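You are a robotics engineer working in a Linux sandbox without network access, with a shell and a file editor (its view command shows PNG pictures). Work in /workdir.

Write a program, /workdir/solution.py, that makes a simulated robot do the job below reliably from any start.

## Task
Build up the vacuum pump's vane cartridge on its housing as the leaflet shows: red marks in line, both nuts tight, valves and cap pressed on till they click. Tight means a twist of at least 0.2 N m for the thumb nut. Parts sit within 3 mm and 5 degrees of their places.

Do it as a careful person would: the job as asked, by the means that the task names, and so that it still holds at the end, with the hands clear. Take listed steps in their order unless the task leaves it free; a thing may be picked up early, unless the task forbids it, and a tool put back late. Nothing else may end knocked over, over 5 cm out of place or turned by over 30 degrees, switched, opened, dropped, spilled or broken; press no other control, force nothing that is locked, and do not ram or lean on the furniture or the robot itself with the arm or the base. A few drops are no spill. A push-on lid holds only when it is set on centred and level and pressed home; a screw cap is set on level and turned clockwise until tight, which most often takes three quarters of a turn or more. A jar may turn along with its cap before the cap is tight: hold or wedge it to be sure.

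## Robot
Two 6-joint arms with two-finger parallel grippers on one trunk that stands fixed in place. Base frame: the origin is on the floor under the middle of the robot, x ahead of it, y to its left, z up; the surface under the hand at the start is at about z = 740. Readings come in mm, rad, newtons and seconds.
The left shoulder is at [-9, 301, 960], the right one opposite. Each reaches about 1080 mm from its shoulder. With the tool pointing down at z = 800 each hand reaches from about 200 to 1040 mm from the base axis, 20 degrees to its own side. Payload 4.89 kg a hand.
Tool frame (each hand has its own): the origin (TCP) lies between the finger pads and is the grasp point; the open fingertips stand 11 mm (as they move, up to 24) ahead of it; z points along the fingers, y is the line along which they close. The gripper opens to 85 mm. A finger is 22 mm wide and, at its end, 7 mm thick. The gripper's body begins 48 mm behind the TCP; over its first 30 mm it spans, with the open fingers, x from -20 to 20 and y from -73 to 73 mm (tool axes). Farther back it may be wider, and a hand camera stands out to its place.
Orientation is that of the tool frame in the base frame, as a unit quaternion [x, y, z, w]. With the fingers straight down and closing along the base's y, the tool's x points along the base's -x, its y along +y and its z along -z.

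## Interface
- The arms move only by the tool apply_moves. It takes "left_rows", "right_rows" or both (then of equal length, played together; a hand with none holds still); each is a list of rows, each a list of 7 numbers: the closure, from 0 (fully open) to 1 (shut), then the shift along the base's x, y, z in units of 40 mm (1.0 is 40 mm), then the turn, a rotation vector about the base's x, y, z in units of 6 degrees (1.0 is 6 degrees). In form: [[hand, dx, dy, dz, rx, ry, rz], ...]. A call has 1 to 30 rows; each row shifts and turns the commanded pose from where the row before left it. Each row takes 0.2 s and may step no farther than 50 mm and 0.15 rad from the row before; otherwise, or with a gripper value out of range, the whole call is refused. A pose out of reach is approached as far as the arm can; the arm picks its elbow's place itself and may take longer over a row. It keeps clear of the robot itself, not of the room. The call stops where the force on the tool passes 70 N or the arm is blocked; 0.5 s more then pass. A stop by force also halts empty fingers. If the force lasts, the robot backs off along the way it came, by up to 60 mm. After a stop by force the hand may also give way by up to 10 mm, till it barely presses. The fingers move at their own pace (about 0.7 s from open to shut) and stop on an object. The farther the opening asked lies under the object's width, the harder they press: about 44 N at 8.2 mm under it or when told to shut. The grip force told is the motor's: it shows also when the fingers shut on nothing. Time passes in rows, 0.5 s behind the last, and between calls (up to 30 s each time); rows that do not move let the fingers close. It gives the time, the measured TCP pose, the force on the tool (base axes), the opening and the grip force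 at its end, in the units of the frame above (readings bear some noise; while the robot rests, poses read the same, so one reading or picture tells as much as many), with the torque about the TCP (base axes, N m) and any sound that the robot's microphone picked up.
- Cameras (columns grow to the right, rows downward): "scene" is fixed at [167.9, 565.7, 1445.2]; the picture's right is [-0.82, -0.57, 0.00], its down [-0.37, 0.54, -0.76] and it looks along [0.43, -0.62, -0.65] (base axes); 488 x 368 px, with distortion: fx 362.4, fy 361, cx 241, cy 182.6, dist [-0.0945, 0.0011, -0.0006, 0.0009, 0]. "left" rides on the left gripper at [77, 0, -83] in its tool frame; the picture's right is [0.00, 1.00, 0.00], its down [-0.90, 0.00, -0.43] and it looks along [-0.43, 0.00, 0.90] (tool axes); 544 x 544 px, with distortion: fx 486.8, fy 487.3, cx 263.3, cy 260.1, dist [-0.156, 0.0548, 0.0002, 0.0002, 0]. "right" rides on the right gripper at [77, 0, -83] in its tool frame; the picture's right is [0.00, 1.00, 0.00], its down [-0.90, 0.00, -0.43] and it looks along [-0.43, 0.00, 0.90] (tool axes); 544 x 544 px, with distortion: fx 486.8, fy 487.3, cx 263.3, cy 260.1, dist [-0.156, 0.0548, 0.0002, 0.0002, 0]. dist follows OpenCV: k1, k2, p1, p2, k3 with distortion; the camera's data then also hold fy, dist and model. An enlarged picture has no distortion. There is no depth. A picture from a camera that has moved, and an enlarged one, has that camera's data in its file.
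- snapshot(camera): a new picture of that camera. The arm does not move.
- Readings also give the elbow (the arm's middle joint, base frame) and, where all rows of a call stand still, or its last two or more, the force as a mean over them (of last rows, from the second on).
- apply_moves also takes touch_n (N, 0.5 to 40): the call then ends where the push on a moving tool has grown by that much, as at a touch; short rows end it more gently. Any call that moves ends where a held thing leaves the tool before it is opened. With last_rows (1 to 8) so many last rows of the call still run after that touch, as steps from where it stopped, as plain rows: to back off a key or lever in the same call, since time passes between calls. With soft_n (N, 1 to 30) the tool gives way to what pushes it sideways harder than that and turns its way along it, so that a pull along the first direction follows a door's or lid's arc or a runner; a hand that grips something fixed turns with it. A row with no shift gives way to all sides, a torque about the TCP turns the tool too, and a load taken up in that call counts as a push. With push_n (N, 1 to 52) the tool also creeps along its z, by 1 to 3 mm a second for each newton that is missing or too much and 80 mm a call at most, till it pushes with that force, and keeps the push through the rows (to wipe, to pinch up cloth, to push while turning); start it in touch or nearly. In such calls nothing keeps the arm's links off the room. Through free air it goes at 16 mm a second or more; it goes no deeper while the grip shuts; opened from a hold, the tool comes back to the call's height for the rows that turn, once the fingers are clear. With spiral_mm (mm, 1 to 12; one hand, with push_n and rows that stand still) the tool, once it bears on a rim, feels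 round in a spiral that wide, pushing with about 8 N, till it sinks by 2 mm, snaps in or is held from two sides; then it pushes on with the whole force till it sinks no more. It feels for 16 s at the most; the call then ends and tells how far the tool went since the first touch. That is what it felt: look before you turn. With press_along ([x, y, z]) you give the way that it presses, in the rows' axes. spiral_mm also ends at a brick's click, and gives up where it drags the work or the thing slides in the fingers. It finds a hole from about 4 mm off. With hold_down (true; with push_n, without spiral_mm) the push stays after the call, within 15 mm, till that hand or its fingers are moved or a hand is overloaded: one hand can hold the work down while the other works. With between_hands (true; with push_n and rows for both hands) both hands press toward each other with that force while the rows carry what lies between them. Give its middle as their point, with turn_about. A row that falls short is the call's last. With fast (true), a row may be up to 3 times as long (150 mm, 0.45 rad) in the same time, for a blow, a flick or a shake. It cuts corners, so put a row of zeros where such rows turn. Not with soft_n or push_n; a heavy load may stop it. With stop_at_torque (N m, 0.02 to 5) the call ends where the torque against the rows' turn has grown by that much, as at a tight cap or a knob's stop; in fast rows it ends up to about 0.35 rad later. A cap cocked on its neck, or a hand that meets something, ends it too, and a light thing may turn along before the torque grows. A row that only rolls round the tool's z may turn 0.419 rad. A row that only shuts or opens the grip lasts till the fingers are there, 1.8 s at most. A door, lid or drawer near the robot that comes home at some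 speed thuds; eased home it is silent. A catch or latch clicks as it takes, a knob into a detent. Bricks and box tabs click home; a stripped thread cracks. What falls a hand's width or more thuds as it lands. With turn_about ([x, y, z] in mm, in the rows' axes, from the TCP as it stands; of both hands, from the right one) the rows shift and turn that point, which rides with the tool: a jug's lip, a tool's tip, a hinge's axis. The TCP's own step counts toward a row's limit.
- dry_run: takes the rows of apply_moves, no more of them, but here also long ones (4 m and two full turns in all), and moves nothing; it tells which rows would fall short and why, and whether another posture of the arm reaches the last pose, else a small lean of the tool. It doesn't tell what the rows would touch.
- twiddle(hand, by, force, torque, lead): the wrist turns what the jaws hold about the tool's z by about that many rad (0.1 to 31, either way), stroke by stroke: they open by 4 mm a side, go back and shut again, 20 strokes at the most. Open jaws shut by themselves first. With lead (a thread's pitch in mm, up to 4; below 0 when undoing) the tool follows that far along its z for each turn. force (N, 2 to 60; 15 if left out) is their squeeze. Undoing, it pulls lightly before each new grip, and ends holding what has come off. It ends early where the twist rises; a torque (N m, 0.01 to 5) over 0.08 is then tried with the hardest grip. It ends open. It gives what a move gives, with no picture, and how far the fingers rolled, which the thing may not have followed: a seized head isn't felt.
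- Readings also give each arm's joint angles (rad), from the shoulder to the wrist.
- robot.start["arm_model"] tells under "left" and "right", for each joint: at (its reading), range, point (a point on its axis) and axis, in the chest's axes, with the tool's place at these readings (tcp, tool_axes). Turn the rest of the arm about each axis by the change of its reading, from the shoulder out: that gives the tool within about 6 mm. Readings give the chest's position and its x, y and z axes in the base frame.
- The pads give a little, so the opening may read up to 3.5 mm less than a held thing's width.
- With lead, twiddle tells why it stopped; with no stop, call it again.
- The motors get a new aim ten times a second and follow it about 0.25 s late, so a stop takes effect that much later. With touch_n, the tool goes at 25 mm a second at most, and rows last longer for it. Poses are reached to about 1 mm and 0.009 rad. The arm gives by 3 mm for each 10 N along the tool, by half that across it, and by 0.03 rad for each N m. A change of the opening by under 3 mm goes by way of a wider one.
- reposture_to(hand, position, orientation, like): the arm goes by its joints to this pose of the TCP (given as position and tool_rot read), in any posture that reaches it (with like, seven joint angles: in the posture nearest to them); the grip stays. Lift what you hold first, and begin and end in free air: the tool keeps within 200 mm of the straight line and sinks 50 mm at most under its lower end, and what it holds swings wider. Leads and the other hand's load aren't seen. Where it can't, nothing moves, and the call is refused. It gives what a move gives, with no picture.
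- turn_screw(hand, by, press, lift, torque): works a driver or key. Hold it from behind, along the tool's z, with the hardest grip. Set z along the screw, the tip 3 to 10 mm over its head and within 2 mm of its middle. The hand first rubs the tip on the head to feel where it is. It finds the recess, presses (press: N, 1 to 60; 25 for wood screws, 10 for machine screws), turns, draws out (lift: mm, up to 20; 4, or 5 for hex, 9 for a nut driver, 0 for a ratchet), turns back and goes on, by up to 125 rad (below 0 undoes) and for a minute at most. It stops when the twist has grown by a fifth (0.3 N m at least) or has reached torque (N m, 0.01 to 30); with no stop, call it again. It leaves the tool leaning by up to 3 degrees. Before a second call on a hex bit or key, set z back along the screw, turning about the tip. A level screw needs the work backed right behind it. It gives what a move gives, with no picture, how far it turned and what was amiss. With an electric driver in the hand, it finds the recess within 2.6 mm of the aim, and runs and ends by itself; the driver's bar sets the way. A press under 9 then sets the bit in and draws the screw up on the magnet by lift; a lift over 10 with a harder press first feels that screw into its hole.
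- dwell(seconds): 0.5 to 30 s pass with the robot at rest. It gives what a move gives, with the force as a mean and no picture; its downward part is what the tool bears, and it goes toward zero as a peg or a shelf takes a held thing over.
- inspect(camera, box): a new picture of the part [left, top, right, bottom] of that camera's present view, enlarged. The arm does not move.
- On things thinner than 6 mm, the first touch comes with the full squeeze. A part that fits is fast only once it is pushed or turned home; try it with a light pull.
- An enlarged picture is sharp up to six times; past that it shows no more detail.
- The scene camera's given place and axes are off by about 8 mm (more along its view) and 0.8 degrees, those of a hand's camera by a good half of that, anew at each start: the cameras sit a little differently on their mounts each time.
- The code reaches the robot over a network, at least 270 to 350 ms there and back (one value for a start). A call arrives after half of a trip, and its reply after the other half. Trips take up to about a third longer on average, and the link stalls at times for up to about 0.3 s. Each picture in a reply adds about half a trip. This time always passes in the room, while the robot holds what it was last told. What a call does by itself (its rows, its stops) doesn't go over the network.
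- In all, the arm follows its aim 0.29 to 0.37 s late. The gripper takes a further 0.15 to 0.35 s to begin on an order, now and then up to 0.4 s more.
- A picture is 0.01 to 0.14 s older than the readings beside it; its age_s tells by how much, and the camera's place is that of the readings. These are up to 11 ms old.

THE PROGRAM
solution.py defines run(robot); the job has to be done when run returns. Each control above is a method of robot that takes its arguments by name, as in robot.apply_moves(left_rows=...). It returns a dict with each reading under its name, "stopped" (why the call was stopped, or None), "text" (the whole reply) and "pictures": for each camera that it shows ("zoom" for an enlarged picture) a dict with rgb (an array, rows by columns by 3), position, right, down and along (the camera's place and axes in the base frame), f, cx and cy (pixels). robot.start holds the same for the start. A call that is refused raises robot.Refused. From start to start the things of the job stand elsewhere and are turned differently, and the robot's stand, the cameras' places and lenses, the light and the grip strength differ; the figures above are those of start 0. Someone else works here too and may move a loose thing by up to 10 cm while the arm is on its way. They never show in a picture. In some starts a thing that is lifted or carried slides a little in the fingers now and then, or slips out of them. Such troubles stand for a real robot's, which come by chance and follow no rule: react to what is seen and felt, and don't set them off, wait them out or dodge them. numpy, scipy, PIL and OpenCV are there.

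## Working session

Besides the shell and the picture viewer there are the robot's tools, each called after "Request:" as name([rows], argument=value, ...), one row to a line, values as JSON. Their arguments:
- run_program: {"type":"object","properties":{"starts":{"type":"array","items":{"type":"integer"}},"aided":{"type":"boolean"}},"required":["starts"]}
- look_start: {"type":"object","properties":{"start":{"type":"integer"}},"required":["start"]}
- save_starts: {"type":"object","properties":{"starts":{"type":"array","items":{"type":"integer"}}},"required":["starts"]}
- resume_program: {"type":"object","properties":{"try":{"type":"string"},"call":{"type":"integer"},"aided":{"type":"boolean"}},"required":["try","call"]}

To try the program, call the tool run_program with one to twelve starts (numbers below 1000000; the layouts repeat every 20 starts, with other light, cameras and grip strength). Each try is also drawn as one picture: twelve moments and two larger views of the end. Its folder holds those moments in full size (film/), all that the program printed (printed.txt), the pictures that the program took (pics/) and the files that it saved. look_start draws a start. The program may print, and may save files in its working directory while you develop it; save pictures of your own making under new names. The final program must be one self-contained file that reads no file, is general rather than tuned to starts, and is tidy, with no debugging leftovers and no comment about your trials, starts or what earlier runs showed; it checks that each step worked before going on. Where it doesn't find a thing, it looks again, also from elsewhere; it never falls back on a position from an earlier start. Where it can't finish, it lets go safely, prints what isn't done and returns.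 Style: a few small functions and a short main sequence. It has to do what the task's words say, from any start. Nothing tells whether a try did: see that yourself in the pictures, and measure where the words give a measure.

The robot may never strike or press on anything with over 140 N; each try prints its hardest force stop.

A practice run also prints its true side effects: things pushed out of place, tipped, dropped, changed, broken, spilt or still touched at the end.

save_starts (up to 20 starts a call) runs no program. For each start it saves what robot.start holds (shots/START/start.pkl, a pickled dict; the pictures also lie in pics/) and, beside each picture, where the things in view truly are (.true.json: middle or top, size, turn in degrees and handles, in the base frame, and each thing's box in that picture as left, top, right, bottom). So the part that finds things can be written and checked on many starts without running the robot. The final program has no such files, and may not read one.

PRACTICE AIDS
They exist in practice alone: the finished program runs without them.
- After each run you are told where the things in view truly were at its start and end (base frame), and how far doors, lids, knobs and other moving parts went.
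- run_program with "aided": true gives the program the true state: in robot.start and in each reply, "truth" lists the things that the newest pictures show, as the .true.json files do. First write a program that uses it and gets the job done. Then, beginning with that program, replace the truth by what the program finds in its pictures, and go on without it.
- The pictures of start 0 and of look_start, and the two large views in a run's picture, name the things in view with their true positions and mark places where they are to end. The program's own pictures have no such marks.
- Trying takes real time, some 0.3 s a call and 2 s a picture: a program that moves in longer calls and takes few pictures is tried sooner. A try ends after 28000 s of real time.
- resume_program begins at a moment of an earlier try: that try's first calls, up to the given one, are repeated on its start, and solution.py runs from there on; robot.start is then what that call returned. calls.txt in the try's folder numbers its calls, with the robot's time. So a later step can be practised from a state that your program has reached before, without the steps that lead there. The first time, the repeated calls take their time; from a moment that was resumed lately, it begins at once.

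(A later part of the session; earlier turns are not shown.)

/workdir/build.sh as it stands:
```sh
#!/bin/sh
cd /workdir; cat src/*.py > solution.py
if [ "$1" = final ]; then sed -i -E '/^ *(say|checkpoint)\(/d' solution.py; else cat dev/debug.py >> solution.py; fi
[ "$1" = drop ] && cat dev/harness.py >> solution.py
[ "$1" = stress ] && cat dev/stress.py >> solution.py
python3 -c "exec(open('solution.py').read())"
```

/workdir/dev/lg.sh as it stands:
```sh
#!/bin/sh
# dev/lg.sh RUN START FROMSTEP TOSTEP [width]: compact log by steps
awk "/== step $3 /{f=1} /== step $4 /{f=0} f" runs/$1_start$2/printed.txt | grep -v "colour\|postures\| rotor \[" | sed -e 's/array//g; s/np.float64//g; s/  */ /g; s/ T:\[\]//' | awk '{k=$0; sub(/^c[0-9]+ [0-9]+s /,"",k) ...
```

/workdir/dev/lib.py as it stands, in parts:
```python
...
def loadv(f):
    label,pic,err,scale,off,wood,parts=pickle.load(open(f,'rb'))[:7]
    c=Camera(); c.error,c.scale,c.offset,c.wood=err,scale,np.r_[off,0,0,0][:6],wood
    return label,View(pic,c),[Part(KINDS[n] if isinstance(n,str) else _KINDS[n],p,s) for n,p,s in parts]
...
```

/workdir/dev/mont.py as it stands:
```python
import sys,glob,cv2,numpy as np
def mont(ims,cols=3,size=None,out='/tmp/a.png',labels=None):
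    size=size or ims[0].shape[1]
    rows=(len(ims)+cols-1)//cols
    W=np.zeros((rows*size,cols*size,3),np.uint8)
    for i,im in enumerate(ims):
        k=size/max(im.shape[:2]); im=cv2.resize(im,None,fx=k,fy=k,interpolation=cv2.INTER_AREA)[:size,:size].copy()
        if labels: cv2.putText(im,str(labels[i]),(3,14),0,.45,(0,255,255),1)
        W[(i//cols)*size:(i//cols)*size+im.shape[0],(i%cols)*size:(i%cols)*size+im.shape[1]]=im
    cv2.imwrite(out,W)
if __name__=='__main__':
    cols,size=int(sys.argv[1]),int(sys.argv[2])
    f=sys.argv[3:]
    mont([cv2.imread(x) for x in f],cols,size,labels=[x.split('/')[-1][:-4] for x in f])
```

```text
RESULTS 0 shaft seal ok 91s; 1 tall rotor ok 72s; 2 tall stator ok 137s; 5 middle plate ok 121s; 13 spacer collar ok 374s; 14 spacer collar ok 75s

start 505: the program ran to its end; ended at 1743 s after 628 calls; force stops 0; side effects: none; picture: runs/025_start505/film.png
truly, at the start (base frame, mm): shaft seal middle [625.0, -279.0, 744.0], turned 165.0 degrees; tall rotor middle [519.0, 7.0, 752.0], turned -121.0 degrees; tall stator middle [631.0, 125.0, 752.0], turned -7.0 degrees; tall vane middle [728.0, -206.0, 764.0], turned -90.0 degrees; tall vane middle [728.0, -242.0, 764.0], turned -90.0 degrees; short rotor middle [612.0, -72.0, 748.0], turned 9.0 degrees; short stator middle [440.0, -101.0, 748.0], turned -138.0 degrees; short vane middle [603.0, -442.0, 748.0], turned -41.0 degrees; short vane middle [490.0, -384.0, 748.0], turned -5.0 degrees; middle plate middle [745.0, 113.0, 745.0], turned -75.0 degrees; end cover middle [546.0, -163.0, 749.0], turned 96.0 degrees; dowel pin middle [764.0, -224.0, 794.0], turned -90.0 degrees; spacer collar middle [577.0, -11.0, 745.0], turned -177.0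 degrees; dowel pin middle [764.0, -296.0, 794.0], turned -90.0 degrees; spacer collar middle [617.0, -209.0, 745.0], turned 32.0 degrees; thumb nut middle [917.0, -351.0, 747.0], turned -124.0 degrees
truly, at the end (base frame, mm): tall rotor middle [716.0, -59.0, 792.0], turned -90.0 degrees; tall stator middle [716.0, -60.0, 792.0], turned -90.0 degrees; short stator middle [716.0, -60.0, 822.0], turned -90.0 degrees; middle plate middle [716.0, -60.0, 809.0], turned -90.0 degrees; end cover middle [716.0, -60.0, 839.0], turned -90.0 degrees; dowel pin middle [696.0, -34.0, 810.0], turned -70.0 degrees; spacer collar middle [716.0, -96.0, 847.0], turned 166.0 degrees; dowel pin middle [696.0, -85.0, 810.0], turned -80.0 degrees; spacer collar middle [716.0, -22.0, 847.0], turned 25.0 degrees; thumb nut middle [716.0, -97.0, 859.0], turned -104.0 degrees; exhaust valve middle [735.0, -77.0, 848.0], turned 84.0 degrees; thumb nut middle [716.0, -23.0, 859.0], turned 177.0 degrees; exhaust valve middle [735.0, -43.0, 848.0], turned 101.0 degrees; bearing cap middle [716.0, -60.0, 848.0], turned 167.0 degrees
.....................................................................................................................................................................................................................................................................................................................................................................................................................................................................................................................................................................................................................................................................................................................................................................................................................................................................................................................................................................................................................................................................................................................................................................................................................................................................................................................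..................................................................................................................................................................................................................................................................................................................................................................................................................................................................................................................................................................................................................................................................................................................................................................................................................................................................................................................................................................................................................................................................................................................................................
RESULTS 5 middle plate ok 85s; 7 short stator ok 152s; 8 short vane ok 114s; 9 short vane ok 249s; 18 exhaust valve ok 120s

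start 506: the program ran to its end; ended at 2472 s after 1035 calls; force stops 0; side effects: none; picture: runs/025_start506/film.png
truly, at the start (base frame, mm): shaft seal middle [662.0, -268.0, 744.0], turned 11.0 degrees; tall rotor middle [806.0, 231.0, 752.0], turned -76.0 degrees; tall stator middle [498.0, 202.0, 752.0], turned 66.0 degrees; tall vane middle [728.0, -206.0, 764.0], turned -90.0 degrees; tall vane middle [728.0, -242.0, 764.0], turned -90.0 degrees; short rotor middle [623.0, -6.0, 748.0], turned 110.0 degrees; short stator middle [736.0, 308.0, 748.0], turned 8.0 degrees; short vane middle [792.0, -10.0, 748.0], turned 79.0 degrees; short vane middle [556.0, -74.0, 748.0], turned -109.0 degrees; middle plate middle [638.0, 153.0, 745.0], turned 121.0 degrees; end cover middle [502.0, 47.0, 749.0], turned -162.0 degrees; dowel pin middle [764.0, -224.0, 794.0], turned -90.0 degrees; spacer collar middle [583.0, -247.0, 745.0], turned -106.0 degrees; dowel pin middle [764.0, -296.0, 794.0], turned -90.0 degrees; spacer collar middle [582.0, -154.0, 745.0], turned 104.0 degrees; thumb nut middle [605.0, -287.0, 747.0], turned 95.0 degrees
truly, at the end (base frame, mm): tall stator middle [716.0, -60.0, 792.0], turned -90.0 degrees; short stator middle [716.0, -60.0, 822.0], turned -90.0 degrees; middle plate middle [716.0, -60.0, 809.0], turned -90.0 degrees; end cover middle [716.0, -60.0, 839.0], turned -90.0 degrees; dowel pin middle [696.0, -34.0, 810.0], turned -71.0 degrees; spacer collar middle [717.0, -23.0, 847.0], turned -106.0 degrees; dowel pin middle [696.0, -86.0, 810.0], turned 88.0 degrees; spacer collar middle [716.0, -98.0, 847.0], turned 104.0 degrees; thumb nut middle [716.0, -23.0, 859.0], turned 83.0 degrees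; exhaust valve middle [735.0, -43.0, 848.0], turned 136.0 degrees; thumb nut middle [716.0, -97.0, 859.0], turned 32.0 degrees; exhaust valve middle [713.0, -39.0, 849.0], turned -19.0 degrees; bearing cap middle [716.0, -60.0, 848.0], turned -44.0 degrees; spreader disc middle [576.0, 400.0, 745.0], turned -90.0 degrees; brass strainer middle [576.0, 495.0, 745.0], turned -90.0 degrees; paper cartridge middle [676.0, 400.0, 766.0], turned -90.0 degrees
.....................................................................................................................................................................................................................................................................................................................................................................................................................................................................................................................................................................................................................................................................................................................................................................................................................................................................................................................................................................................................................................................................................................................................................................................................................................................................................................................................................................................................................................................................................................................................................................................................................................................................................................................................................................................................................................................................................................................................................................................................................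.............................................................................................................................................................................................................................................................................................................................................................................................
RESULTS 2 tall stator ok 87s; 4 tall vane ok 179s; 7 short stator ok 95s; 12 dowel pin ok 99s; 16 thumb nut ok 231s; 18 exhaust valve ok 329s; 19 exhaust valve FAILED-Slow 621s

start 507: the program ran to its end; ended at 1774 s after 661 calls; force stops 0; side effects: none; picture: runs/025_start507/film.png
truly, at the start (base frame, mm): shaft seal middle [494.0, -38.0, 744.0], turned 122.0 degrees; tall rotor middle [475.0, -147.0, 752.0], turned -75.0 degrees; tall stator middle [602.0, -171.0, 752.0], turned -133.0 degrees; tall vane middle [728.0, -306.0, 764.0], turned -90.0 degrees; tall vane middle [728.0, -342.0, 764.0], turned -90.0 degrees; short rotor middle [843.0, 100.0, 748.0], turned 99.0 degrees; short stator middle [668.0, 6.0, 748.0], turned -108.0 degrees; short vane middle [489.0, -295.0, 748.0], turned 12.0 degrees; short vane middle [813.0, -292.0, 748.0], turned 158.0 degrees; middle plate middle [683.0, 158.0, 745.0], turned 48.0 degrees; end cover middle [465.0, -368.0, 749.0], turned 174.0 degrees; dowel pin middle [764.0, -324.0, 794.0], turned -90.0 degrees; spacer collar middle [786.0, -452.0, 745.0], turned 35.0 degrees; dowel pin middle [764.0, -396.0, 794.0], turned -90.0 degrees; spacer collar middle [754.0, -84.0, 745.0], turned 149.0 degrees; thumb nut middle [729.0, -585.0, 747.0], turned 169.0 degrees
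truly, at the end (base frame, mm): tall stator middle [716.0, -160.0, 792.0], turned -90.0 degrees; short rotor middle [716.0, -160.0, 822.0], turned 91.0 degrees; short stator middle [716.0, -160.0, 822.0], turned 90.0 degrees; middle plate middle [716.0, -160.0, 809.0], turned -90.0 degrees; end cover middle [716.0, -160.0, 839.0], turned -90.0 degrees; dowel pin middle [695.0, -134.0, 810.0], turned -76.0 degrees; spacer collar middle [715.0, -123.0, 847.0], turned 74.0 degrees; dowel pin middle [696.0, -186.0, 810.0], turned -70.0 degrees; spacer collar middle [716.0, -197.0, 847.0], turned 77.0 degrees; thumb nut middle [716.0, -197.0, 859.0], turned 173.0 degrees; exhaust valve middle [735.0, -143.0, 848.0], turned 28.0 degrees; thumb nut middle [716.0, -123.0, 859.0], turned -43.0 degrees; exhaust valve middle [735.0, -177.0, 848.0], turned 111.0 degrees; bearing cap middle [716.0, -160.0, 848.0], turned -135.0 degrees; brass strainer middle [576.0, 395.0, 745.0], turned -90.0 degrees; spreader disc middle [576.0, 300.0, 745.0], turned -90.0 degrees
..............................................................................................................................................................................................................................................................................................................................................................................................................................................................................................................................................................................................................................................................................................................................................................................................................................................................................................................................................................................................................................................................................................................................................................................................................................................................................................................................................................................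................................................................................................................................................................................................................................................................................................................................................................................................................................................................................................................................................................................................................................................................................................................................................................................................................................................................................................................................................................................................................
RESULTS 0 shaft seal ok 103s; 6 short rotor ok 71s; 7 short stator ok 84s; 13 spacer collar ok 106s; 15 thumb nut ok 318s; 17 bearing cap ok 69s; 18 exhaust valve ok 158s; 19 exhaust valve ok 149s

start 508: the program ran to its end; ended at 2113 s after 802 calls; force stops 0; side effects: none; picture: runs/025_start508/film.png
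truly, at the start (base frame, mm): shaft seal middle [531.0, -244.0, 744.0], turned -42.0 degrees; tall rotor middle [903.0, 222.0, 752.0], turned -56.0 degrees; tall stator middle [516.0, 145.0, 752.0], turned -138.0 degrees; tall vane middle [728.0, -206.0, 764.0], turned -90.0 degrees; tall vane middle [728.0, -242.0, 764.0], turned -90.0 degrees; short rotor middle [779.0, -43.0, 748.0], turned -112.0 degrees; short stator middle [672.0, 106.0, 748.0], turned -19.0 degrees; short vane middle [593.0, -135.0, 748.0], turned -91.0 degrees; short vane middle [657.0, -147.0, 748.0], turned -154.0 degrees; middle plate middle [529.0, 259.0, 745.0], turned -7.0 degrees; end cover middle [410.0, -284.0, 749.0], turned -123.0 degrees; dowel pin middle [764.0, -224.0, 794.0], turned -90.0 degrees; spacer collar middle [599.0, -92.0, 745.0], turned 93.0 degrees; dowel pin middle [764.0, -296.0, 794.0], turned -90.0 degrees; spacer collar middle [681.0, -201.0, 745.0], turned 18.0 degrees; thumb nut middle [805.0, -134.0, 747.0], turned 107.0 degrees
truly, at the end (base frame, mm): tall stator middle [716.0, -60.0, 792.0], turned -90.0 degrees; short rotor middle [716.0, -59.0, 822.0], turned -90.0 degrees; short stator middle [716.0, -60.0, 822.0], turned -90.0 degrees; short vane middle [1032.0, -457.0, 742.0], turned -40.0 degrees; short vane middle [716.0, -73.0, 822.0], turned 90.0 degrees; middle plate middle [717.0, -59.0, 809.0], turned -90.0 degrees; end cover middle [716.0, -60.0, 839.0], turned -90.0 degrees; dowel pin middle [696.0, -34.0, 810.0], turned -70.0 degrees; spacer collar middle [715.0, -23.0, 847.0], turned 96.0 degrees; dowel pin middle [695.0, -85.0, 810.0], turned -155.0 degrees; spacer collar middle [716.0, -97.0, 847.0], turned -34.0 degrees;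 thumb nut middle [716.0, -97.0, 859.0], turned 4.0 degrees; exhaust valve middle [735.0, -77.0, 848.0], turned 4.0 degrees; thumb nut middle [716.0, -23.0, 859.0], turned -169.0 degrees; exhaust valve middle [735.0, -43.0, 848.0], turned 106.0 degrees; bearing cap middle [716.0, -60.0, 848.0], turned -76.0 degrees
...................................................................................................................................................................................................................................................................................................................................................................................................................................................................................................................................................................................................................................................................................................................................................................................................................................................................................................................................................................................................................................................................................................................................................................................................................................................................................................................................................................................................................................................................................................................................................................................................................................................................................................................................................................................................................................................................................................................................................................................................................................................................................................................................................................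...............................................................................................................................................................................................................................................................................................
RESULTS 5 middle plate ok 78s; 8 short vane FAILED-Slow 625s; 12 dowel pin ok 94s; 14 spacer collar ok 86s; 16 thumb nut ok 257s

start 509: the program ran to its end; ended at 2048 s after 727 calls; force stops 0; side effects: none; picture: runs/025_start509/film.png
truly, at the start (base frame, mm): shaft seal middle [665.0, -186.0, 744.0], turned 128.0 degrees; tall rotor middle [568.0, 284.0, 752.0], turned -25.0 degrees; tall stator middle [599.0, -75.0, 752.0], turned 94.0 degrees; tall vane middle [728.0, -206.0, 764.0], turned -90.0 degrees; tall vane middle [728.0, -242.0, 764.0], turned -90.0 degrees; short rotor middle [522.0, 177.0, 748.0], turned 87.0 degrees; short stator middle [813.0, 294.0, 748.0], turned -142.0 degrees; short vane middle [510.0, -438.0, 748.0], turned -33.0 degrees; short vane middle [678.0, -24.0, 760.0], turned -25.0 degrees; middle plate middle [726.0, 120.0, 745.0], turned -89.0 degrees; end cover middle [485.0, -187.0, 749.0], turned -24.0 degrees; dowel pin middle [764.0, -224.0, 794.0], turned -90.0 degrees; spacer collar middle [474.0, -297.0, 745.0], turned 81.0 degrees; dowel pin middle [764.0, -296.0, 794.0], turned -90.0 degrees; spacer collar middle [683.0, -334.0, 745.0], turned 158.0 degrees; thumb nut middle [856.0, -365.0, 747.0], turned -155.0 degrees
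truly, at the end (base frame, mm): tall stator middle [716.0, -60.0, 792.0], turned -90.0 degrees; short stator middle [716.0, -60.0, 822.0], turned -91.0 degrees; middle plate middle [716.0, -60.0, 809.0], turned -90.0 degrees; end cover middle [716.0, -60.0, 839.0], turned -91.0 degrees; dowel pin middle [695.0, -85.0, 810.0], turned -65.0 degrees; spacer collar middle [716.0, -22.0, 847.0], turned 86.0 degrees; dowel pin middle [696.0, -33.0, 810.0], turned -70.0 degrees; spacer collar middle [716.0, -97.0, 847.0], turned 108.0 degrees; thumb nut middle [716.0, -23.0, 859.0], turned -158.0 degrees; exhaust valve middle [735.0, -77.0, 848.0], turned -143.0 degrees; thumb nut middle [716.0, -97.0, 859.0], turned -133.0 degrees; exhaust valve middle [735.0, -43.0, 848.0], turned -16.0 degrees; bearing cap middle [716.0, -60.0, 848.0], turned -9.0 degrees; spreader disc middle [576.0, 400.0, 745.0], turned -90.0 degrees; brass strainer middle [576.0, 495.0, 745.0], turned -90.0 degrees; paper cartridge middle [676.0, 400.0, 766.0], turned -90.0 degrees
...................................................................................................................................................................................................................................................................................................................................................................................................................................................................................................................................................................................................................................................................................................................................................................................................................................................................................................................................................................................................................................................................................................................................................................................................................................................................................................................................................................................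..............................................................................................................................................................................................................................................................................................................................................................................................................................................................................................................................................................................................................................................................................................................................................................................................................................................................................................................................................................................................................
RESULTS 8 short vane ok 194s; 11 dowel pin ok 79s; 12 dowel pin ok 127s; 14 spacer collar ok 91s; 16 thumb nut ok 310s; 17 bearing cap ok 69s; 18 exhaust valve ok 170s; 19 exhaust valve ok 164s

start 510: the program ran to its end; ended at 2135 s after 775 calls; force stops 0; side effects: none; picture: runs/025_start510/film.png
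truly, at the start (base frame, mm): shaft seal middle [527.0, -207.0, 744.0], turned -173.0 degrees; tall rotor middle [693.0, 107.0, 752.0], turned 15.0 degrees; tall stator middle [850.0, 228.0, 752.0], turned 177.0 degrees; tall vane middle [728.0, -206.0, 764.0], turned -90.0 degrees; tall vane middle [728.0, -242.0, 764.0], turned -90.0 degrees; short rotor middle [696.0, 300.0, 748.0], turned 7.0 degrees; short stator middle [515.0, 79.0, 748.0], turned -117.0 degrees; short vane middle [583.0, -329.0, 748.0], turned -94.0 degrees; short vane middle [524.0, -299.0, 748.0], turned 67.0 degrees; middle plate middle [785.0, 57.0, 745.0], turned -104.0 degrees; end cover middle [545.0, -105.0, 749.0], turned 65.0 degrees; dowel pin middle [764.0, -224.0, 794.0], turned -90.0 degrees; spacer collar middle [553.0, -353.0, 745.0], turned 164.0 degrees; dowel pin middle [764.0, -296.0, 794.0], turned -90.0 degrees; spacer collar middle [662.0, -71.0, 745.0], turned 145.0 degrees; thumb nut middle [786.0, -52.0, 747.0], turned -35.0 degrees
truly, at the end (base frame, mm): tall stator middle [716.0, -60.0, 792.0], turned -90.0 degrees; short rotor middle [716.0, -59.0, 822.0], turned -90.0 degrees; short stator middle [716.0, -60.0, 822.0], turned -90.0 degrees; middle plate middle [716.0, -59.0, 809.0], turned 90.0 degrees; end cover middle [716.0, -59.0, 839.0], turned -90.0 degrees; dowel pin middle [696.0, -86.0, 810.0], turned 145.0 degrees; spacer collar middle [716.0, -23.0, 847.0], turned -175.0 degrees; dowel pin middle [696.0, -34.0, 810.0], turned -70.0 degrees; spacer collar middle [716.0, -97.0, 847.0], turned 137.0 degrees; thumb nut middle [716.0, -23.0, 859.0], turned -40.0 degrees; exhaust valve middle [735.0, -76.0, 848.0], turned 4.0 degrees; thumb nut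 middle [716.0, -97.0, 859.0], turned -173.0 degrees; exhaust valve middle [735.0, -42.0, 848.0], turned -5.0 degrees; bearing cap middle [716.0, -59.0, 848.0], turned -88.0 degrees; spreader disc middle [576.0, 400.0, 745.0], turned -90.0 degrees; paper cartridge middle [676.0, 400.0, 766.0], turned -90.0 degrees
....................................................................................................................................................................................................................................................................................................................................................................................................................................................................................................................................................................................................................................................................................................................................................................................................................................................................................................................................................................................................................................................................................................................................................................................................................................................................................................................................................................................................................................................................................................................................................................................................................................................................................................................................................................................................................................................................................................................................................................................................................................................................................................................................................................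...............................................................................................................................................................................................................................................................................................................................
RESULTS 2 tall stator ok 84s; 5 middle plate ok 216s; 11 dowel pin ok 80s; 12 dowel pin ok 475s

start 511: the program ran to its end; ended at 1835 s after 648 calls; force stops 0; side effects: none; picture: runs/025_start511/film.png
truly, at the start (base frame, mm): shaft seal middle [538.0, -449.0, 744.0], turned 35.0 degrees; tall rotor middle [796.0, -46.0, 752.0], turned -93.0 degrees; tall stator middle [479.0, -192.0, 752.0], turned -85.0 degrees; tall vane middle [728.0, -256.0, 764.0], turned -90.0 degrees; tall vane middle [728.0, -292.0, 764.0], turned -90.0 degrees; short rotor middle [713.0, 25.0, 748.0], turned -94.0 degrees; short stator middle [539.0, 70.0, 748.0], turned -170.0 degrees; short vane middle [643.0, -43.0, 748.0], turned -37.0 degrees; short vane middle [854.0, -367.0, 748.0], turned 140.0 degrees; middle plate middle [621.0, 195.0, 745.0], turned 120.0 degrees; end cover middle [614.0, -144.0, 749.0], turned 169.0 degrees; dowel pin middle [764.0, -274.0, 794.0], turned -90.0 degrees; spacer collar middle [779.0, -189.0, 745.0], turned -149.0 degrees; dowel pin middle [764.0, -346.0, 794.0], turned -90.0 degrees; spacer collar middle [697.0, -360.0, 745.0], turned -148.0 degrees; thumb nut middle [740.0, -479.0, 747.0], turned -150.0 degrees
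truly, at the end (base frame, mm): tall stator middle [717.0, -110.0, 792.0], turned -90.0 degrees; short stator middle [716.0, -110.0, 822.0], turned -90.0 degrees; middle plate middle [716.0, -110.0, 809.0], turned -90.0 degrees; end cover middle [716.0, -109.0, 839.0], turned -90.0 degrees; dowel pin middle [696.0, -136.0, 810.0], turned -135.0 degrees; spacer collar middle [716.0, -147.0, 847.0], turned -127.0 degrees; dowel pin middle [696.0, -84.0, 810.0], turned -70.0 degrees; spacer collar middle [716.0, -72.0, 847.0], turned -147.0 degrees; thumb nut middle [716.0, -73.0, 859.0], turned -148.0 degrees; exhaust valve middle [735.0, -93.0, 848.0], turned 32.0 degrees; thumb nut middle [716.0, -147.0, 859.0], turned 134.0 degrees; exhaust valve middle [735.0, -127.0, 848.0], turned 27.0 degrees; bearing cap middle [716.0, -109.0, 848.0], turned -1.0 degrees; spreader disc middle [576.0, 350.0, 745.0], turned -90.0 degrees; paper cartridge middle [676.0, 350.0, 766.0], turned -90.0 degrees; filter lid middle [676.0, 445.0, 754.0], turned 90.0 degrees
...............................................................................................................................................................................................................................................................................................................................................................................................................................................................................................................................................................................................................................................................................................................................................................................................................................................................................................................................................................................................................................................................................................................................................................................................................................................................................................................................................................................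...............................................................................................................................................................................................................................................................................................................................................................................................................................................................................................................................................................................................................................................................................................................................................................................................................................................................................................................................................................................................................................................................................................................
RESULTS 11 dowel pin ok 76s; 15 thumb nut ok 296s; 18 exhaust valve ok 77s; 19 exhaust valve ok 249s
```

```bash
cd /workdir
for a in "500 5 6" "507 7 8" "510 5 6" "505 5 6"; do set -- $a; echo "-- $1"; sh dev/lg.sh 025 $1 $2 $3 170 | grep "DROPPED\|examined\| look \|check"; done
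```

```text
-- 500
c146 304s look middle plate 10.00 right [658.31 76.45 739.85] [-0.02 0.43 0. ] 0.73 [v11]
c151 317s DROPPED middle plate 23 33 [705.9 -37.9 905.8] 
c155 324s check middle plate False [ 0.15 0.35 -0.99] -0.09 0.14 [v12] T:[([489.0, -50.0, 756.0], 156)]
c166 343s examined middle plate [966.9 91.98 744.85] 32.00 10.00 [1003.6 76.88 769.09] 35 0.00 [e166] T:[([489.0, -50.0, 756.0], 156)]
c173 362s examined middle plate [642.71 -77.75 744.85] 32.00 10.00 [657.1 -55.75 792.51] 59 0.00 [e173] T:[([489.0, -50.0, 756.0], 156)]
c184 382s examined middle plate [512.43 -51.26 744.85] 32.00 10.00 [488.88 -50.34 756.4 ] 24 1.14 [e184] T:[([489.0, -50.0, 756.0], 156)]
c190 399s examined middle plate [488.88 -50.34 756.4 ] 8 10.00 [488.85 -50.27 756.43] 24 1.12 [e190] T:[([489.0, -50.0, 756.0], 156)]
c207 442s examined middle plate [520.79 -0.11 744.85] 8 10.00 [521.96 0.54 744.85] 0 0.94 [e207] T:[([522.0, 0.0, 745.0], 180)]
c209 448s look middle plate 10.00 right [521.96 0.54 739.85] [ 0.33 -0.33 0. ] 0.76 [v15]
c222 486s check middle plate True [-0.21 -0.32 0.34] 0.22 0.75 [v16] T:[([716.0, -60.0, 809.0], 180)]
-- 507
c217 466s look short stator 16.00 right [667.7 5.67 739.26] [0.25 0.55 0. ] 0.75 [v19]
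c221 475s DROPPED short stator 6 12 [ 714.6 -160.9 905.6] 
c225 482s check short stator False [ 0.08 0.33 23.42] 0.07 0.26 [v20] T:[([614.0, -68.0, 748.0], 180)]
c233 499s examined short stator [613.82 -67.82 747.26] 8 16.00 [614.22 -67.37 747.26] 0 0.91 [e233] T:[([614.0, -68.0, 748.0], 180)]
c235 504s look short stator 16.00 right [614.22 -67.37 739.26] [-0.03 0.19 0. ] 0.71 [v22]
c248 538s check short stator True [ 0.07 -0.24 0.31] -0.02 0.74 [v23] T:[([716.0, -160.0, 822.0], 180)]
-- 510
c159 321s look middle plate 10.00 right [784.93 56.9 739.72] [0.13 0.57 0. ] 0.57 [v13]
c163 330s DROPPED middle plate 8 13 [715.7 -58.9 906.3] 
c167 337s check middle plate False [ 0.15 -0.43 42.27] 0.04 0.27 [v14] T:[([797.0, 6.0, 745.0], 180)]
c176 356s examined middle plate [796.77 5.79 744.72] 8 10.00 [797.75 6.04 744.72] 0 0.95 [e176] T:[([797.0, 6.0, 745.0], 180)]
c182 372s examined middle plate [797.75 6.04 744.72] 8 10.00 [797.7 6.09 744.72] 0 0.97 [e182] T:[([797.0, 6.0, 745.0], 180)]
c185 385s look middle plate 10.00 right [797.7 6.09 739.72] [-0.22 -0.23 0. ] 0.75 [v16]
c200 420s examined middle plate [ 416.11 -224.84 744.72] 8 10.00 [ 408.62 -225.95 744.72] 0 0.88 [e200] T:[([409.0, -226.0, 745.0], 180)]
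c202 425s look middle plate 10.00 right [ 408.62 -225.95 739.72] [ 0.21 -0.26 0. ] 0.76 [v17]
c217 452s examined middle plate [ 415.96 -223.49 744.72] 32.00 10.00 [ 414.8 -221.93 744.72] 0 1.05 [e217] T:[([415.0, -222.0, 745.0], 180)]
c223 468s examined middle plate [ 414.8 -221.93 744.72] 8 10.00 [ 414.88 -222.11 744.72] 0 0.90 [e223] T:[([415.0, -222.0, 745.0], 180)]
c225 473s look middle plate 10.00 right [ 414.88 -222.11 739.72] [0.23 0.01 0. ] 0.68 [v19]
c239 499s examined middle plate [ 413.95 -220.76 744.72] 8 10.00 [ 414.41 -220.8 744.72] 0 0.90 [e239] T:[([414.0, -221.0, 745.0], 180)]
c241 504s look middle plate 10.00 right [ 414.41 -220.8 739.72] [ 0.2 -0.1 0. ] 0.69 [v21]
c251 529s check middle plate True [-0.24 0.25 0.46] -0.06 0.77 [v22] T:[([716.0, -59.0, 809.0], 180)]
-- 505
c144 304s look middle plate 10.00 right [745.26 112.81 739.57] [-0.47 0.57 0. ] 0.72 [v11]
c148 313s DROPPED middle plate 4 12 [731.2 27.6 906.3] 
c159 337s examined middle plate [744.77 113.94 744.57] 8 10.00 [744.97 114.15 744.57] 0 1.09 [e159] T:[([745.0, 114.0, 745.0], 0)]
c162 348s look middle plate 10.00 right [744.97 114.15 739.57] [0.02 0.45 0. ] 0.74 [v13]
c174 382s check middle plate True [ 0.05 -0.2 0.47] -0.23 0.77 [v14] T:[([716.0, -60.0, 809.0], 0)]
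```

```bash
cd /workdir && export OMP_NUM_THREADS=1 OPENBLAS_NUM_THREADS=1; cat > /tmp/v.py <<'E'
exec(open('/workdir/dev/lib.py').read())
ims=[];lab=[]
for a in sys.argv[3:]:
    d,n=a.split(':'); l,v,p=loadv(f'/workdir/runs/{d}/v{int(n):03d}.pkl'); ims.append(v.rgb[...,::-1]); lab.append(a[-6:])
mont(ims,int(sys.argv[1]),int(sys.argv[2]),labels=lab)
E
python3 /tmp/v.py 4 400 025_start510:13 025_start510:16 025_start507:19 025_start507:22 025_start505:14 025_start510:22 025_start500:16 025_start507:23
```

```text
(no output)
```

View /tmp/a.png

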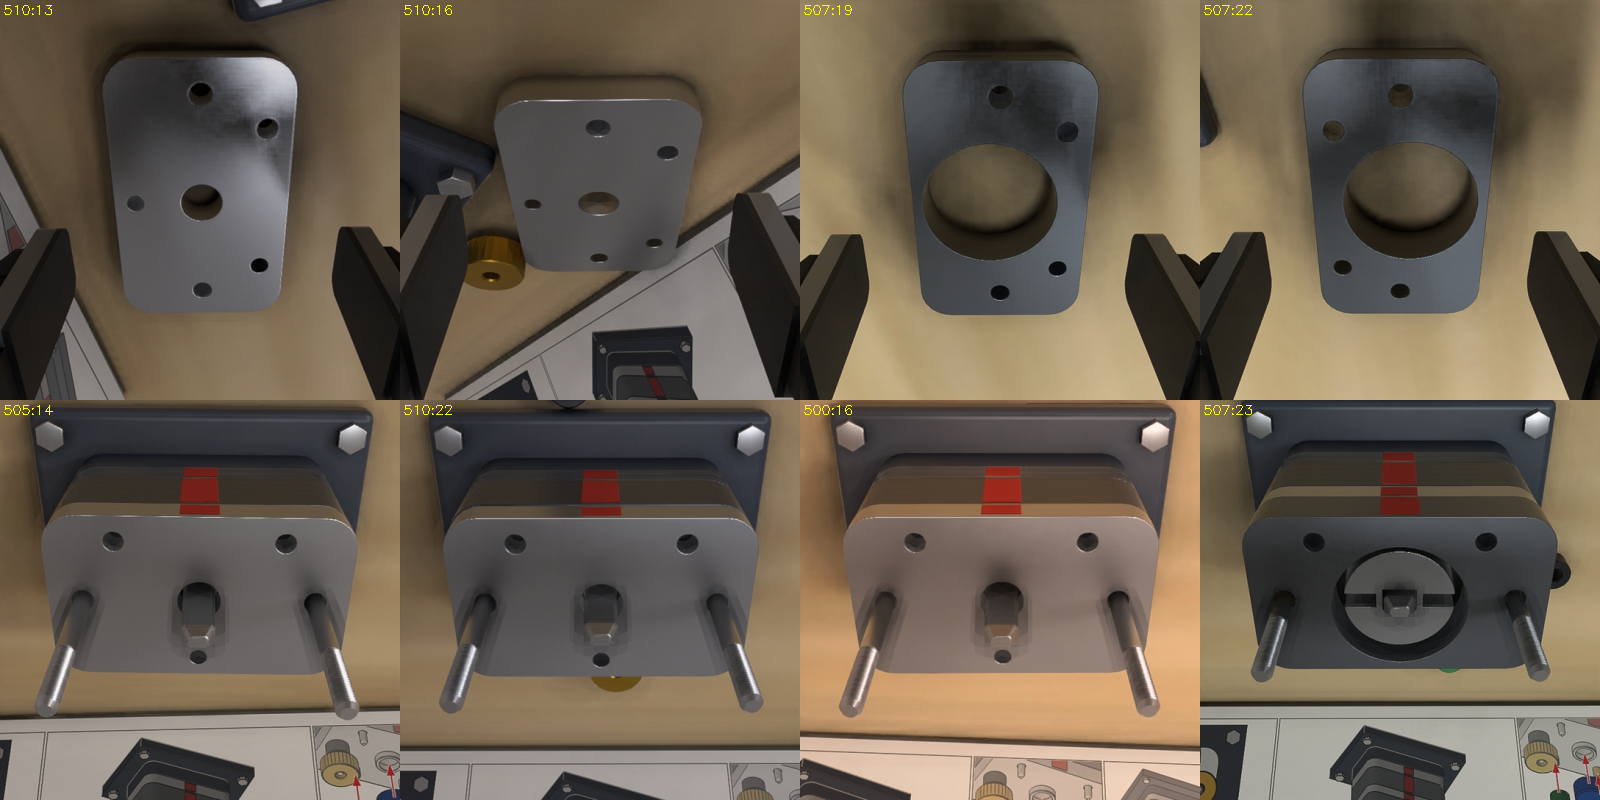

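```bash
cd /workdir; sh dev/lg.sh 025 503 1 2 175 | grep -v "search tall rotor \[\]" | head -40
```

```text
c168 376s == step 1 tall rotor 
c170 381s plan (17.7, 17.7, 17.7, 23.8) [552.23 241.27 739.59] 147.72 left plain direct 
c172 384s look tall rotor 23.80 left [552.23 241.27 739.59] [0.48 0.24 0. ] 0.67 [v8]
c176 391s gripped 36.00 free 0 room 6.00 grip [ 0. -0. 34.93] 0 48.40 slip [-0.29 -0.42 0.41] 
c177 394s ! apply_moves [('heard', 'thud')] 
c177 394s DROPPED tall rotor 5 16 [615.6 127.5 914.9] 
the tall rotor has left the fingers
c177 394s recover [615.6 127.5 914.9] 38.90 
c194 431s plan (11.9, 17.7, 0.5, 35.4) [493.54 240.01 739.59] 117.10 left turn ((-165.0), (-240.0)) 
c199 448s gripped 36.00 free 0 room 6.00 grip [ 2.55 0. 37.92] 42 48.40 slip [-0.61 -0.09 0.38] 
c202 460s lowered 0.26 
c210 479s plan (17.7, 17.7, 17.7, 23.8) [477.75 104.66 739.59] 58.31 left plain direct 
c212 485s look tall rotor 23.80 left [477.75 104.66 739.59] [0.16 0.38 0. ] 0.75 [v10]
c215 491s gripped 35.50 free 0 room 6.00 grip [ 0. 0. 34.93] 0 48.40 slip [-0.85 -0.89 -0.49] 
c216 493s ! apply_moves stopped in row 9 (left hand): the held thing left the tool; the commanded pose is now the measured one [] 
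the tall rotor has left the fingers
c216 493s recover [521.1 72.2 917.1] 25.30 
the tall rotor is no longer there
c295 678s recover [414.9 -20.9 906.3] 85.10 
the tall rotor is no longer there
c362 844s recover [677.2 -97.6 905.5] 85.10 
c366 854s check tall rotor False [-0.38 0.22 1.8 ] -0.57 0.11 [v34] T:[([515.0, 50.0, 758.0], 90)]
the tall rotor is no longer there
c405 941s recover [414.9 -19.5 906.3] 85.10 
Stopped, as stress test failed. Not done: tall rotor, tall stator, tall vane, tall vane, middle plate, short rotor, short stator, short vane, short vane, end cover, dowel pin,
c431 1005s cpu 90.87 
...............................................................................................................................................................................
RESULTS 0 shaft seal ok 298s; 1 tall rotor FAILED-Slow 625s
```

```bash
cd /workdir && sh dev/lg.sh 025 506 19 20 150 | grep -v "search exhaust valve \[\]" | head -26; echo; sh dev/lg.sh 025 508 8 9 200 | grep -v " search " | head -14
```

```text
c724 1847s == step 19 exhaust valve 
c733 1862s examined exhaust valve [714.61 -38.26 844.38] 11.50 14 [712.55 -39.36 848.38] 0 0.75 [e733] T:[([735.0, -43.0, 848.0], 0), ([713.0, -39.0, 
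c739 1878s examined exhaust valve [712.55 -39.36 848.38] 8 14 [712.71 -39.16 848.38] 0 0.76 [e739] T:[([735.0, -43.0, 848.0], 0), ([713.0, -39.0, 849.
there is no room to take the exhaust valve
c739 1878s recover [712.8 -62.9 965.4] 85.30 
c743 1894s check exhaust valve True [ 0.45 -0.04 0.83] 0.00 0.23 [v114] T:[([735.0, -43.0, 848.0], 0), ([713.0, -39.0, 849.0], 90)]
c752 1909s examined exhaust valve [714.72 -38.29 844.38] 11.50 14 [712.53 -39.28 848.38] 0 0.76 [e752] T:[([735.0, -43.0, 848.0], 0), ([713.0, -39.0, 
c758 1925s examined exhaust valve [712.53 -39.28 848.38] 8 14 [712.45 -39.21 848.38] 0 0.77 [e758] T:[([735.0, -43.0, 848.0], 0), ([713.0, -39.0, 849.
there is no room to take the exhaust valve
c758 1925s recover [713.4 -61.3 965. ] 85.30 
c762 1940s check exhaust valve True [0.42 0.04 0.81] 0.00 0.24 [v116] T:[([735.0, -43.0, 848.0], 0), ([713.0, -39.0, 849.0], 90)]
c858 2107s examined exhaust valve [713.98 -37.97 844.38] 11.50 14 [712.52 -39.44 848.38] 0 0.76 [e858] T:[([735.0, -43.0, 848.0], 0), ([713.0, -39.0, 
c864 2123s examined exhaust valve [712.52 -39.44 848.38] 8 14 [712.46 -39.33 848.38] 0 0.76 [e864] T:[([735.0, -43.0, 848.0], 0), ([713.0, -39.0, 849.
there is no room to take the exhaust valve
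c864 2123s recover [712.9 -61.1 966.1] 85.30 
c868 2138s check exhaust valve True [0.31 0.07 0.58] 0.00 0.23 [v170] T:[([735.0, -43.0, 848.0], 0), ([713.0, -39.0, 849.0], 90)]
c877 2153s examined exhaust valve [714.82 -38.32 844.38] 11.50 14 [712.5 -39.24 848.38] 0 0.75 [e877] T:[([735.0, -43.0, 848.0], 0), ([713.0, -39.0, 8
c883 2169s examined exhaust valve [712.5 -39.24 848.38] 8 14 [712.43 -39.36 848.38] 0 0.75 [e883] T:[([735.0, -43.0, 848.0], 0), ([713.0, -39.0, 849.0
there is no room to take the exhaust valve
c883 2169s recover [713. -61.3 966.8] 85.30 
c887 2184s check exhaust valve True [ 0.17 -0.04 0.94] 0.00 0.20 [v172] T:[([735.0, -43.0, 848.0], 0), ([713.0, -39.0, 849.0], 90)]
c983 2350s examined exhaust valve [713.84 -37.97 844.38] 11.50 14 [712.48 -39.33 848.38] 0 0.76 [e983] T:[([735.0, -43.0, 848.0], 0), ([713.0, -39.0, 
c989 2367s examined exhaust valve [712.48 -39.33 848.38] 8 14 [712.49 -39.19 848.38] 0 0.75 [e989] T:[([735.0, -43.0, 848.0], 0), ([713.0, -39.0, 849.
there is no room to take the exhaust valve
c989 2367s recover [712.9 -62.7 966.7] 85.30 
c993 2382s check exhaust valve True [ 0.24 -0.05 0.5 ] 0.00 0.24 [v226] T:[([735.0, -43.0, 848.0], 0), ([713.0, -39.0, 849.0], 90)]

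c230 499s == step 8 short vane 
c239 516s examined short vane [ 679.66 -180.65 744.3 ] 11.12 3.90 [ 681.22 -182.39 741.25] 0 1.00 [e239] T:[([681.0, -182.0, 742.0], 90)]
c264 571s examined short vane [ 680.92 -181.92 744.3 ] 11.12 3.90 [ 681.29 -182.18 741.25] 0 1.02 [e264] T:[([681.0, -182.0, 742.0], 90)]
c284 613s examined short vane [ 681.55 -202.17 744.3 ] 11.12 10 [ 681.07 -201.41 744.3 ] 0 1.14 [e284] T:[([901.0, -411.0, 742.0], 90), ([681.0, -182.0, 742.0], 90)]
c294 636s examined short vane [ 681.31 -182.21 744.3 ] 11.12 3.90 [ 681.12 -181.97 741.25] 0 1.07 [e294] T:[([901.0, -411.0, 742.0], 90), ([681.0, -182.0, 742.0], 90)]
c300 652s examined short vane [ 899.03 -411.07 744.3 ] 11.12 3.90 [ 901. -411.52 741.25] 0 0.86 [e300] T:[([901.0, -411.0, 742.0], 90), ([681.0, -182.0, 742.0], 90)]
c306 670s examined short vane [ 681.12 -181.97 741.25] 8 3.90 [ 681.09 -182. 741.25] 0 1.01 [e306] T:[([901.0, -411.0, 742.0], 90), ([681.0, -182.0, 742.0], 90)]
c306 670s plan (7.8, 6.25, 0.5, 3.9) [ 681.09 -182. 739.3 ] 119.68 right plain ((-90.0), (-120.0)) 
c310 686s gripped 13.30 free 0 room 6.00 grip [-9. -0. 24.5] 0 25.50 slip [-0.49 -1.51 0.1 ] 
c313 697s lowered 0.21 
c321 713s examined short vane [ 901. -411.52 741.25] 8 3.90 [ 900.89 -411.48 741.25] 0 0.88 [e321] T:[([901.0, -411.0, 742.0], 90), ([596.0, 31.0, 742.0], 90)]
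c321 713s plan (7.8, 6.25, 0.5, 3.9) [ 900.89 -411.48 739.3 ] -35.34 right turn ((120.0), (-120.0)) 
c325 728s gripped 12.50 free 0 room 3.60 grip [-8.2 0. 28.72] 55 25.50 slip [0.17 0.27 0.57] 
c326 731s ! apply_moves stopped in row 11 (right hand): the held thing left the tool; the commanded pose is now the measured one [('heard', 'thud')] 
```

```bash
cd /workdir && sed -i 's/| rotor \\\[/|s rotor \\[/' dev/lg.sh; sh dev/lg.sh 025 503 1 2 150 | sed -n '/^c216 493s recover/,$p' | sed 's/ T:.*//' | head -16; echo;  sh dev/lg.sh 025 508 8 9 200 | sed -n '/^c326/,$p' | sed 's/ T:.*//; s/\[((7.8.*)\] //' | head -24
```

```text
c216 493s recover [521.1 72.2 917.1] 25.30 
c221 504s search tall rotor [] [[525.0, 48.0, 745.0]] [v11]
c228 518s examined tall rotor [525.48 48.78 744.59] 16.85 35.40 [518.85 44.96 759.75] 11 0.00 [e228]
c231 527s search tall rotor [] [[528.0, 46.0, 745.0]] [v12]
c239 545s examined tall rotor [527.96 46.5 744.59] 16.85 35.40 [518.84 45.01 758.21] 10 0.00 [e239]
c242 554s search tall rotor [] [] [v13]
c244 561s search tall rotor [] [[518.0, 32.0, 745.0]] [v14]
c252 580s examined tall rotor [518.59 32.13 744.59] 16.85 35.40 [518.97 45.52 758.93] 10 0.00 [e252]
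c254 586s search tall rotor [] [] [v15]
c255 586s search tall rotor [] [v16]
c258 593s search tall rotor [] [] [v17]
c261 600s search tall rotor [] [[566.0, -29.0, 745.0]] [v18]
c268 614s examined tall rotor [566.67 -29.14 744.59] 16.85 35.40 [572.21 -22. 757.29] 0 0.00 [e268]
c270 619s search tall rotor [] [] [v19]
c271 619s search tall rotor [((11.9, 17.7, 0.5, 35.4), ([734., -87., 780.]), 0.64)] [v20]
c277 636s examined tall rotor [733.93 -87.37 797.29] 8 35.40 [732.13 -77.51 797.69] 3 0.00 [e277]

c326 731s ! apply_moves stopped in row 11 (right hand): the held thing left the tool; the commanded pose is now the measured one [('heard', 'thud')] 
the right arm stopped in row 11 (right hand): the held thing left the tool; the commanded pose is now the measured one
c326 731s recover [ 820.8 -384.6 912.3] 2.10 
c331 746s lowered -0.38 
c339 763s examined short vane [596.12 30.45 741.25] 8 3.90 [596.12 31.48 742.26] 4 1.02 [e339]
c339 763s plan (7.8, 6.25, 0.5, 3.9) [596.26 31.44 740.32] -90.89 right turn ((-75.0), (-120.0)) 
c345 782s gripped 1.90 free 0 room 1.28 grip [-9.4 0. 27.7] 61 17.50 slip [0.33 0.98 1.12] 
the fingers missed the short vane
c345 782s recover [593.3 11.1 762.5] 1.90 
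c349 790s search short vane [((6.25, 1.95, 0.5, 15.6), ([ 596., -180., 739.]), 0.65)] [[590.0, 38.0, 744.0]] [v39]
c356 804s examined short vane [590.43 38.78 744.3 ] 11.12 3.90 [591.95 38.77 741.25] 0 1.07 [e356]
c362 823s examined short vane [591.95 38.77 741.25] 8 3.90 [592.46 39.36 741.25] 0 1.09 [e362]
c362 823s plan (7.8, 6.25, 0.5, 3.9) [592.46 39.36 739.3 ] -38.22 right plain ((-90.0), (-120.0)) 
c366 837s gripped 13.30 free 0 room 6.00 grip [ 0. 0. 24.5] 0 25.50 slip [-0.74 0.23 -0.1 ] 
c367 843s ! apply_moves stopped in row 24 (right hand): the held thing left the tool; the commanded pose is now the measured one [('heard', 'thud')] 
the short vane has left the fingers
c367 843s recover [596.6 29.9 905.4] 1.70 
c371 850s search short vane [((6.25, 1.95, 0.5, 15.6), ([ 596., -180., 739.]), 0.65)] [[595.0, 32.0, 744.0]] [v40]
c378 864s examined short vane [595.28 32.48 744.3 ] 11.12 3.90 [596.66 32.71 741.25] 0 1.01 [e378]
c384 882s examined short vane [596.66 32.71 741.25] 8 3.90 [596.42 32.79 741.25] 0 1.09 [e384]
c384 882s plan (7.8, 6.25, 0.5, 3.9) [596.42 32.79 739.3 ] -97.58 right turn ((-60.0), (-135.0)) 
c389 900s gripped 12.60 free 0 room 5.24 grip [-9.4 0. 27.7] 61 25.50 slip [ 0.5 -0.5 1.2] 
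c393 915s lowered 0.65 
c401 933s examined short vane [ 595.7 -179.55 747.1 ] 8 15.60 [ 593.81 -182.34 746.1 ] 0 -0.00 [e401]
```

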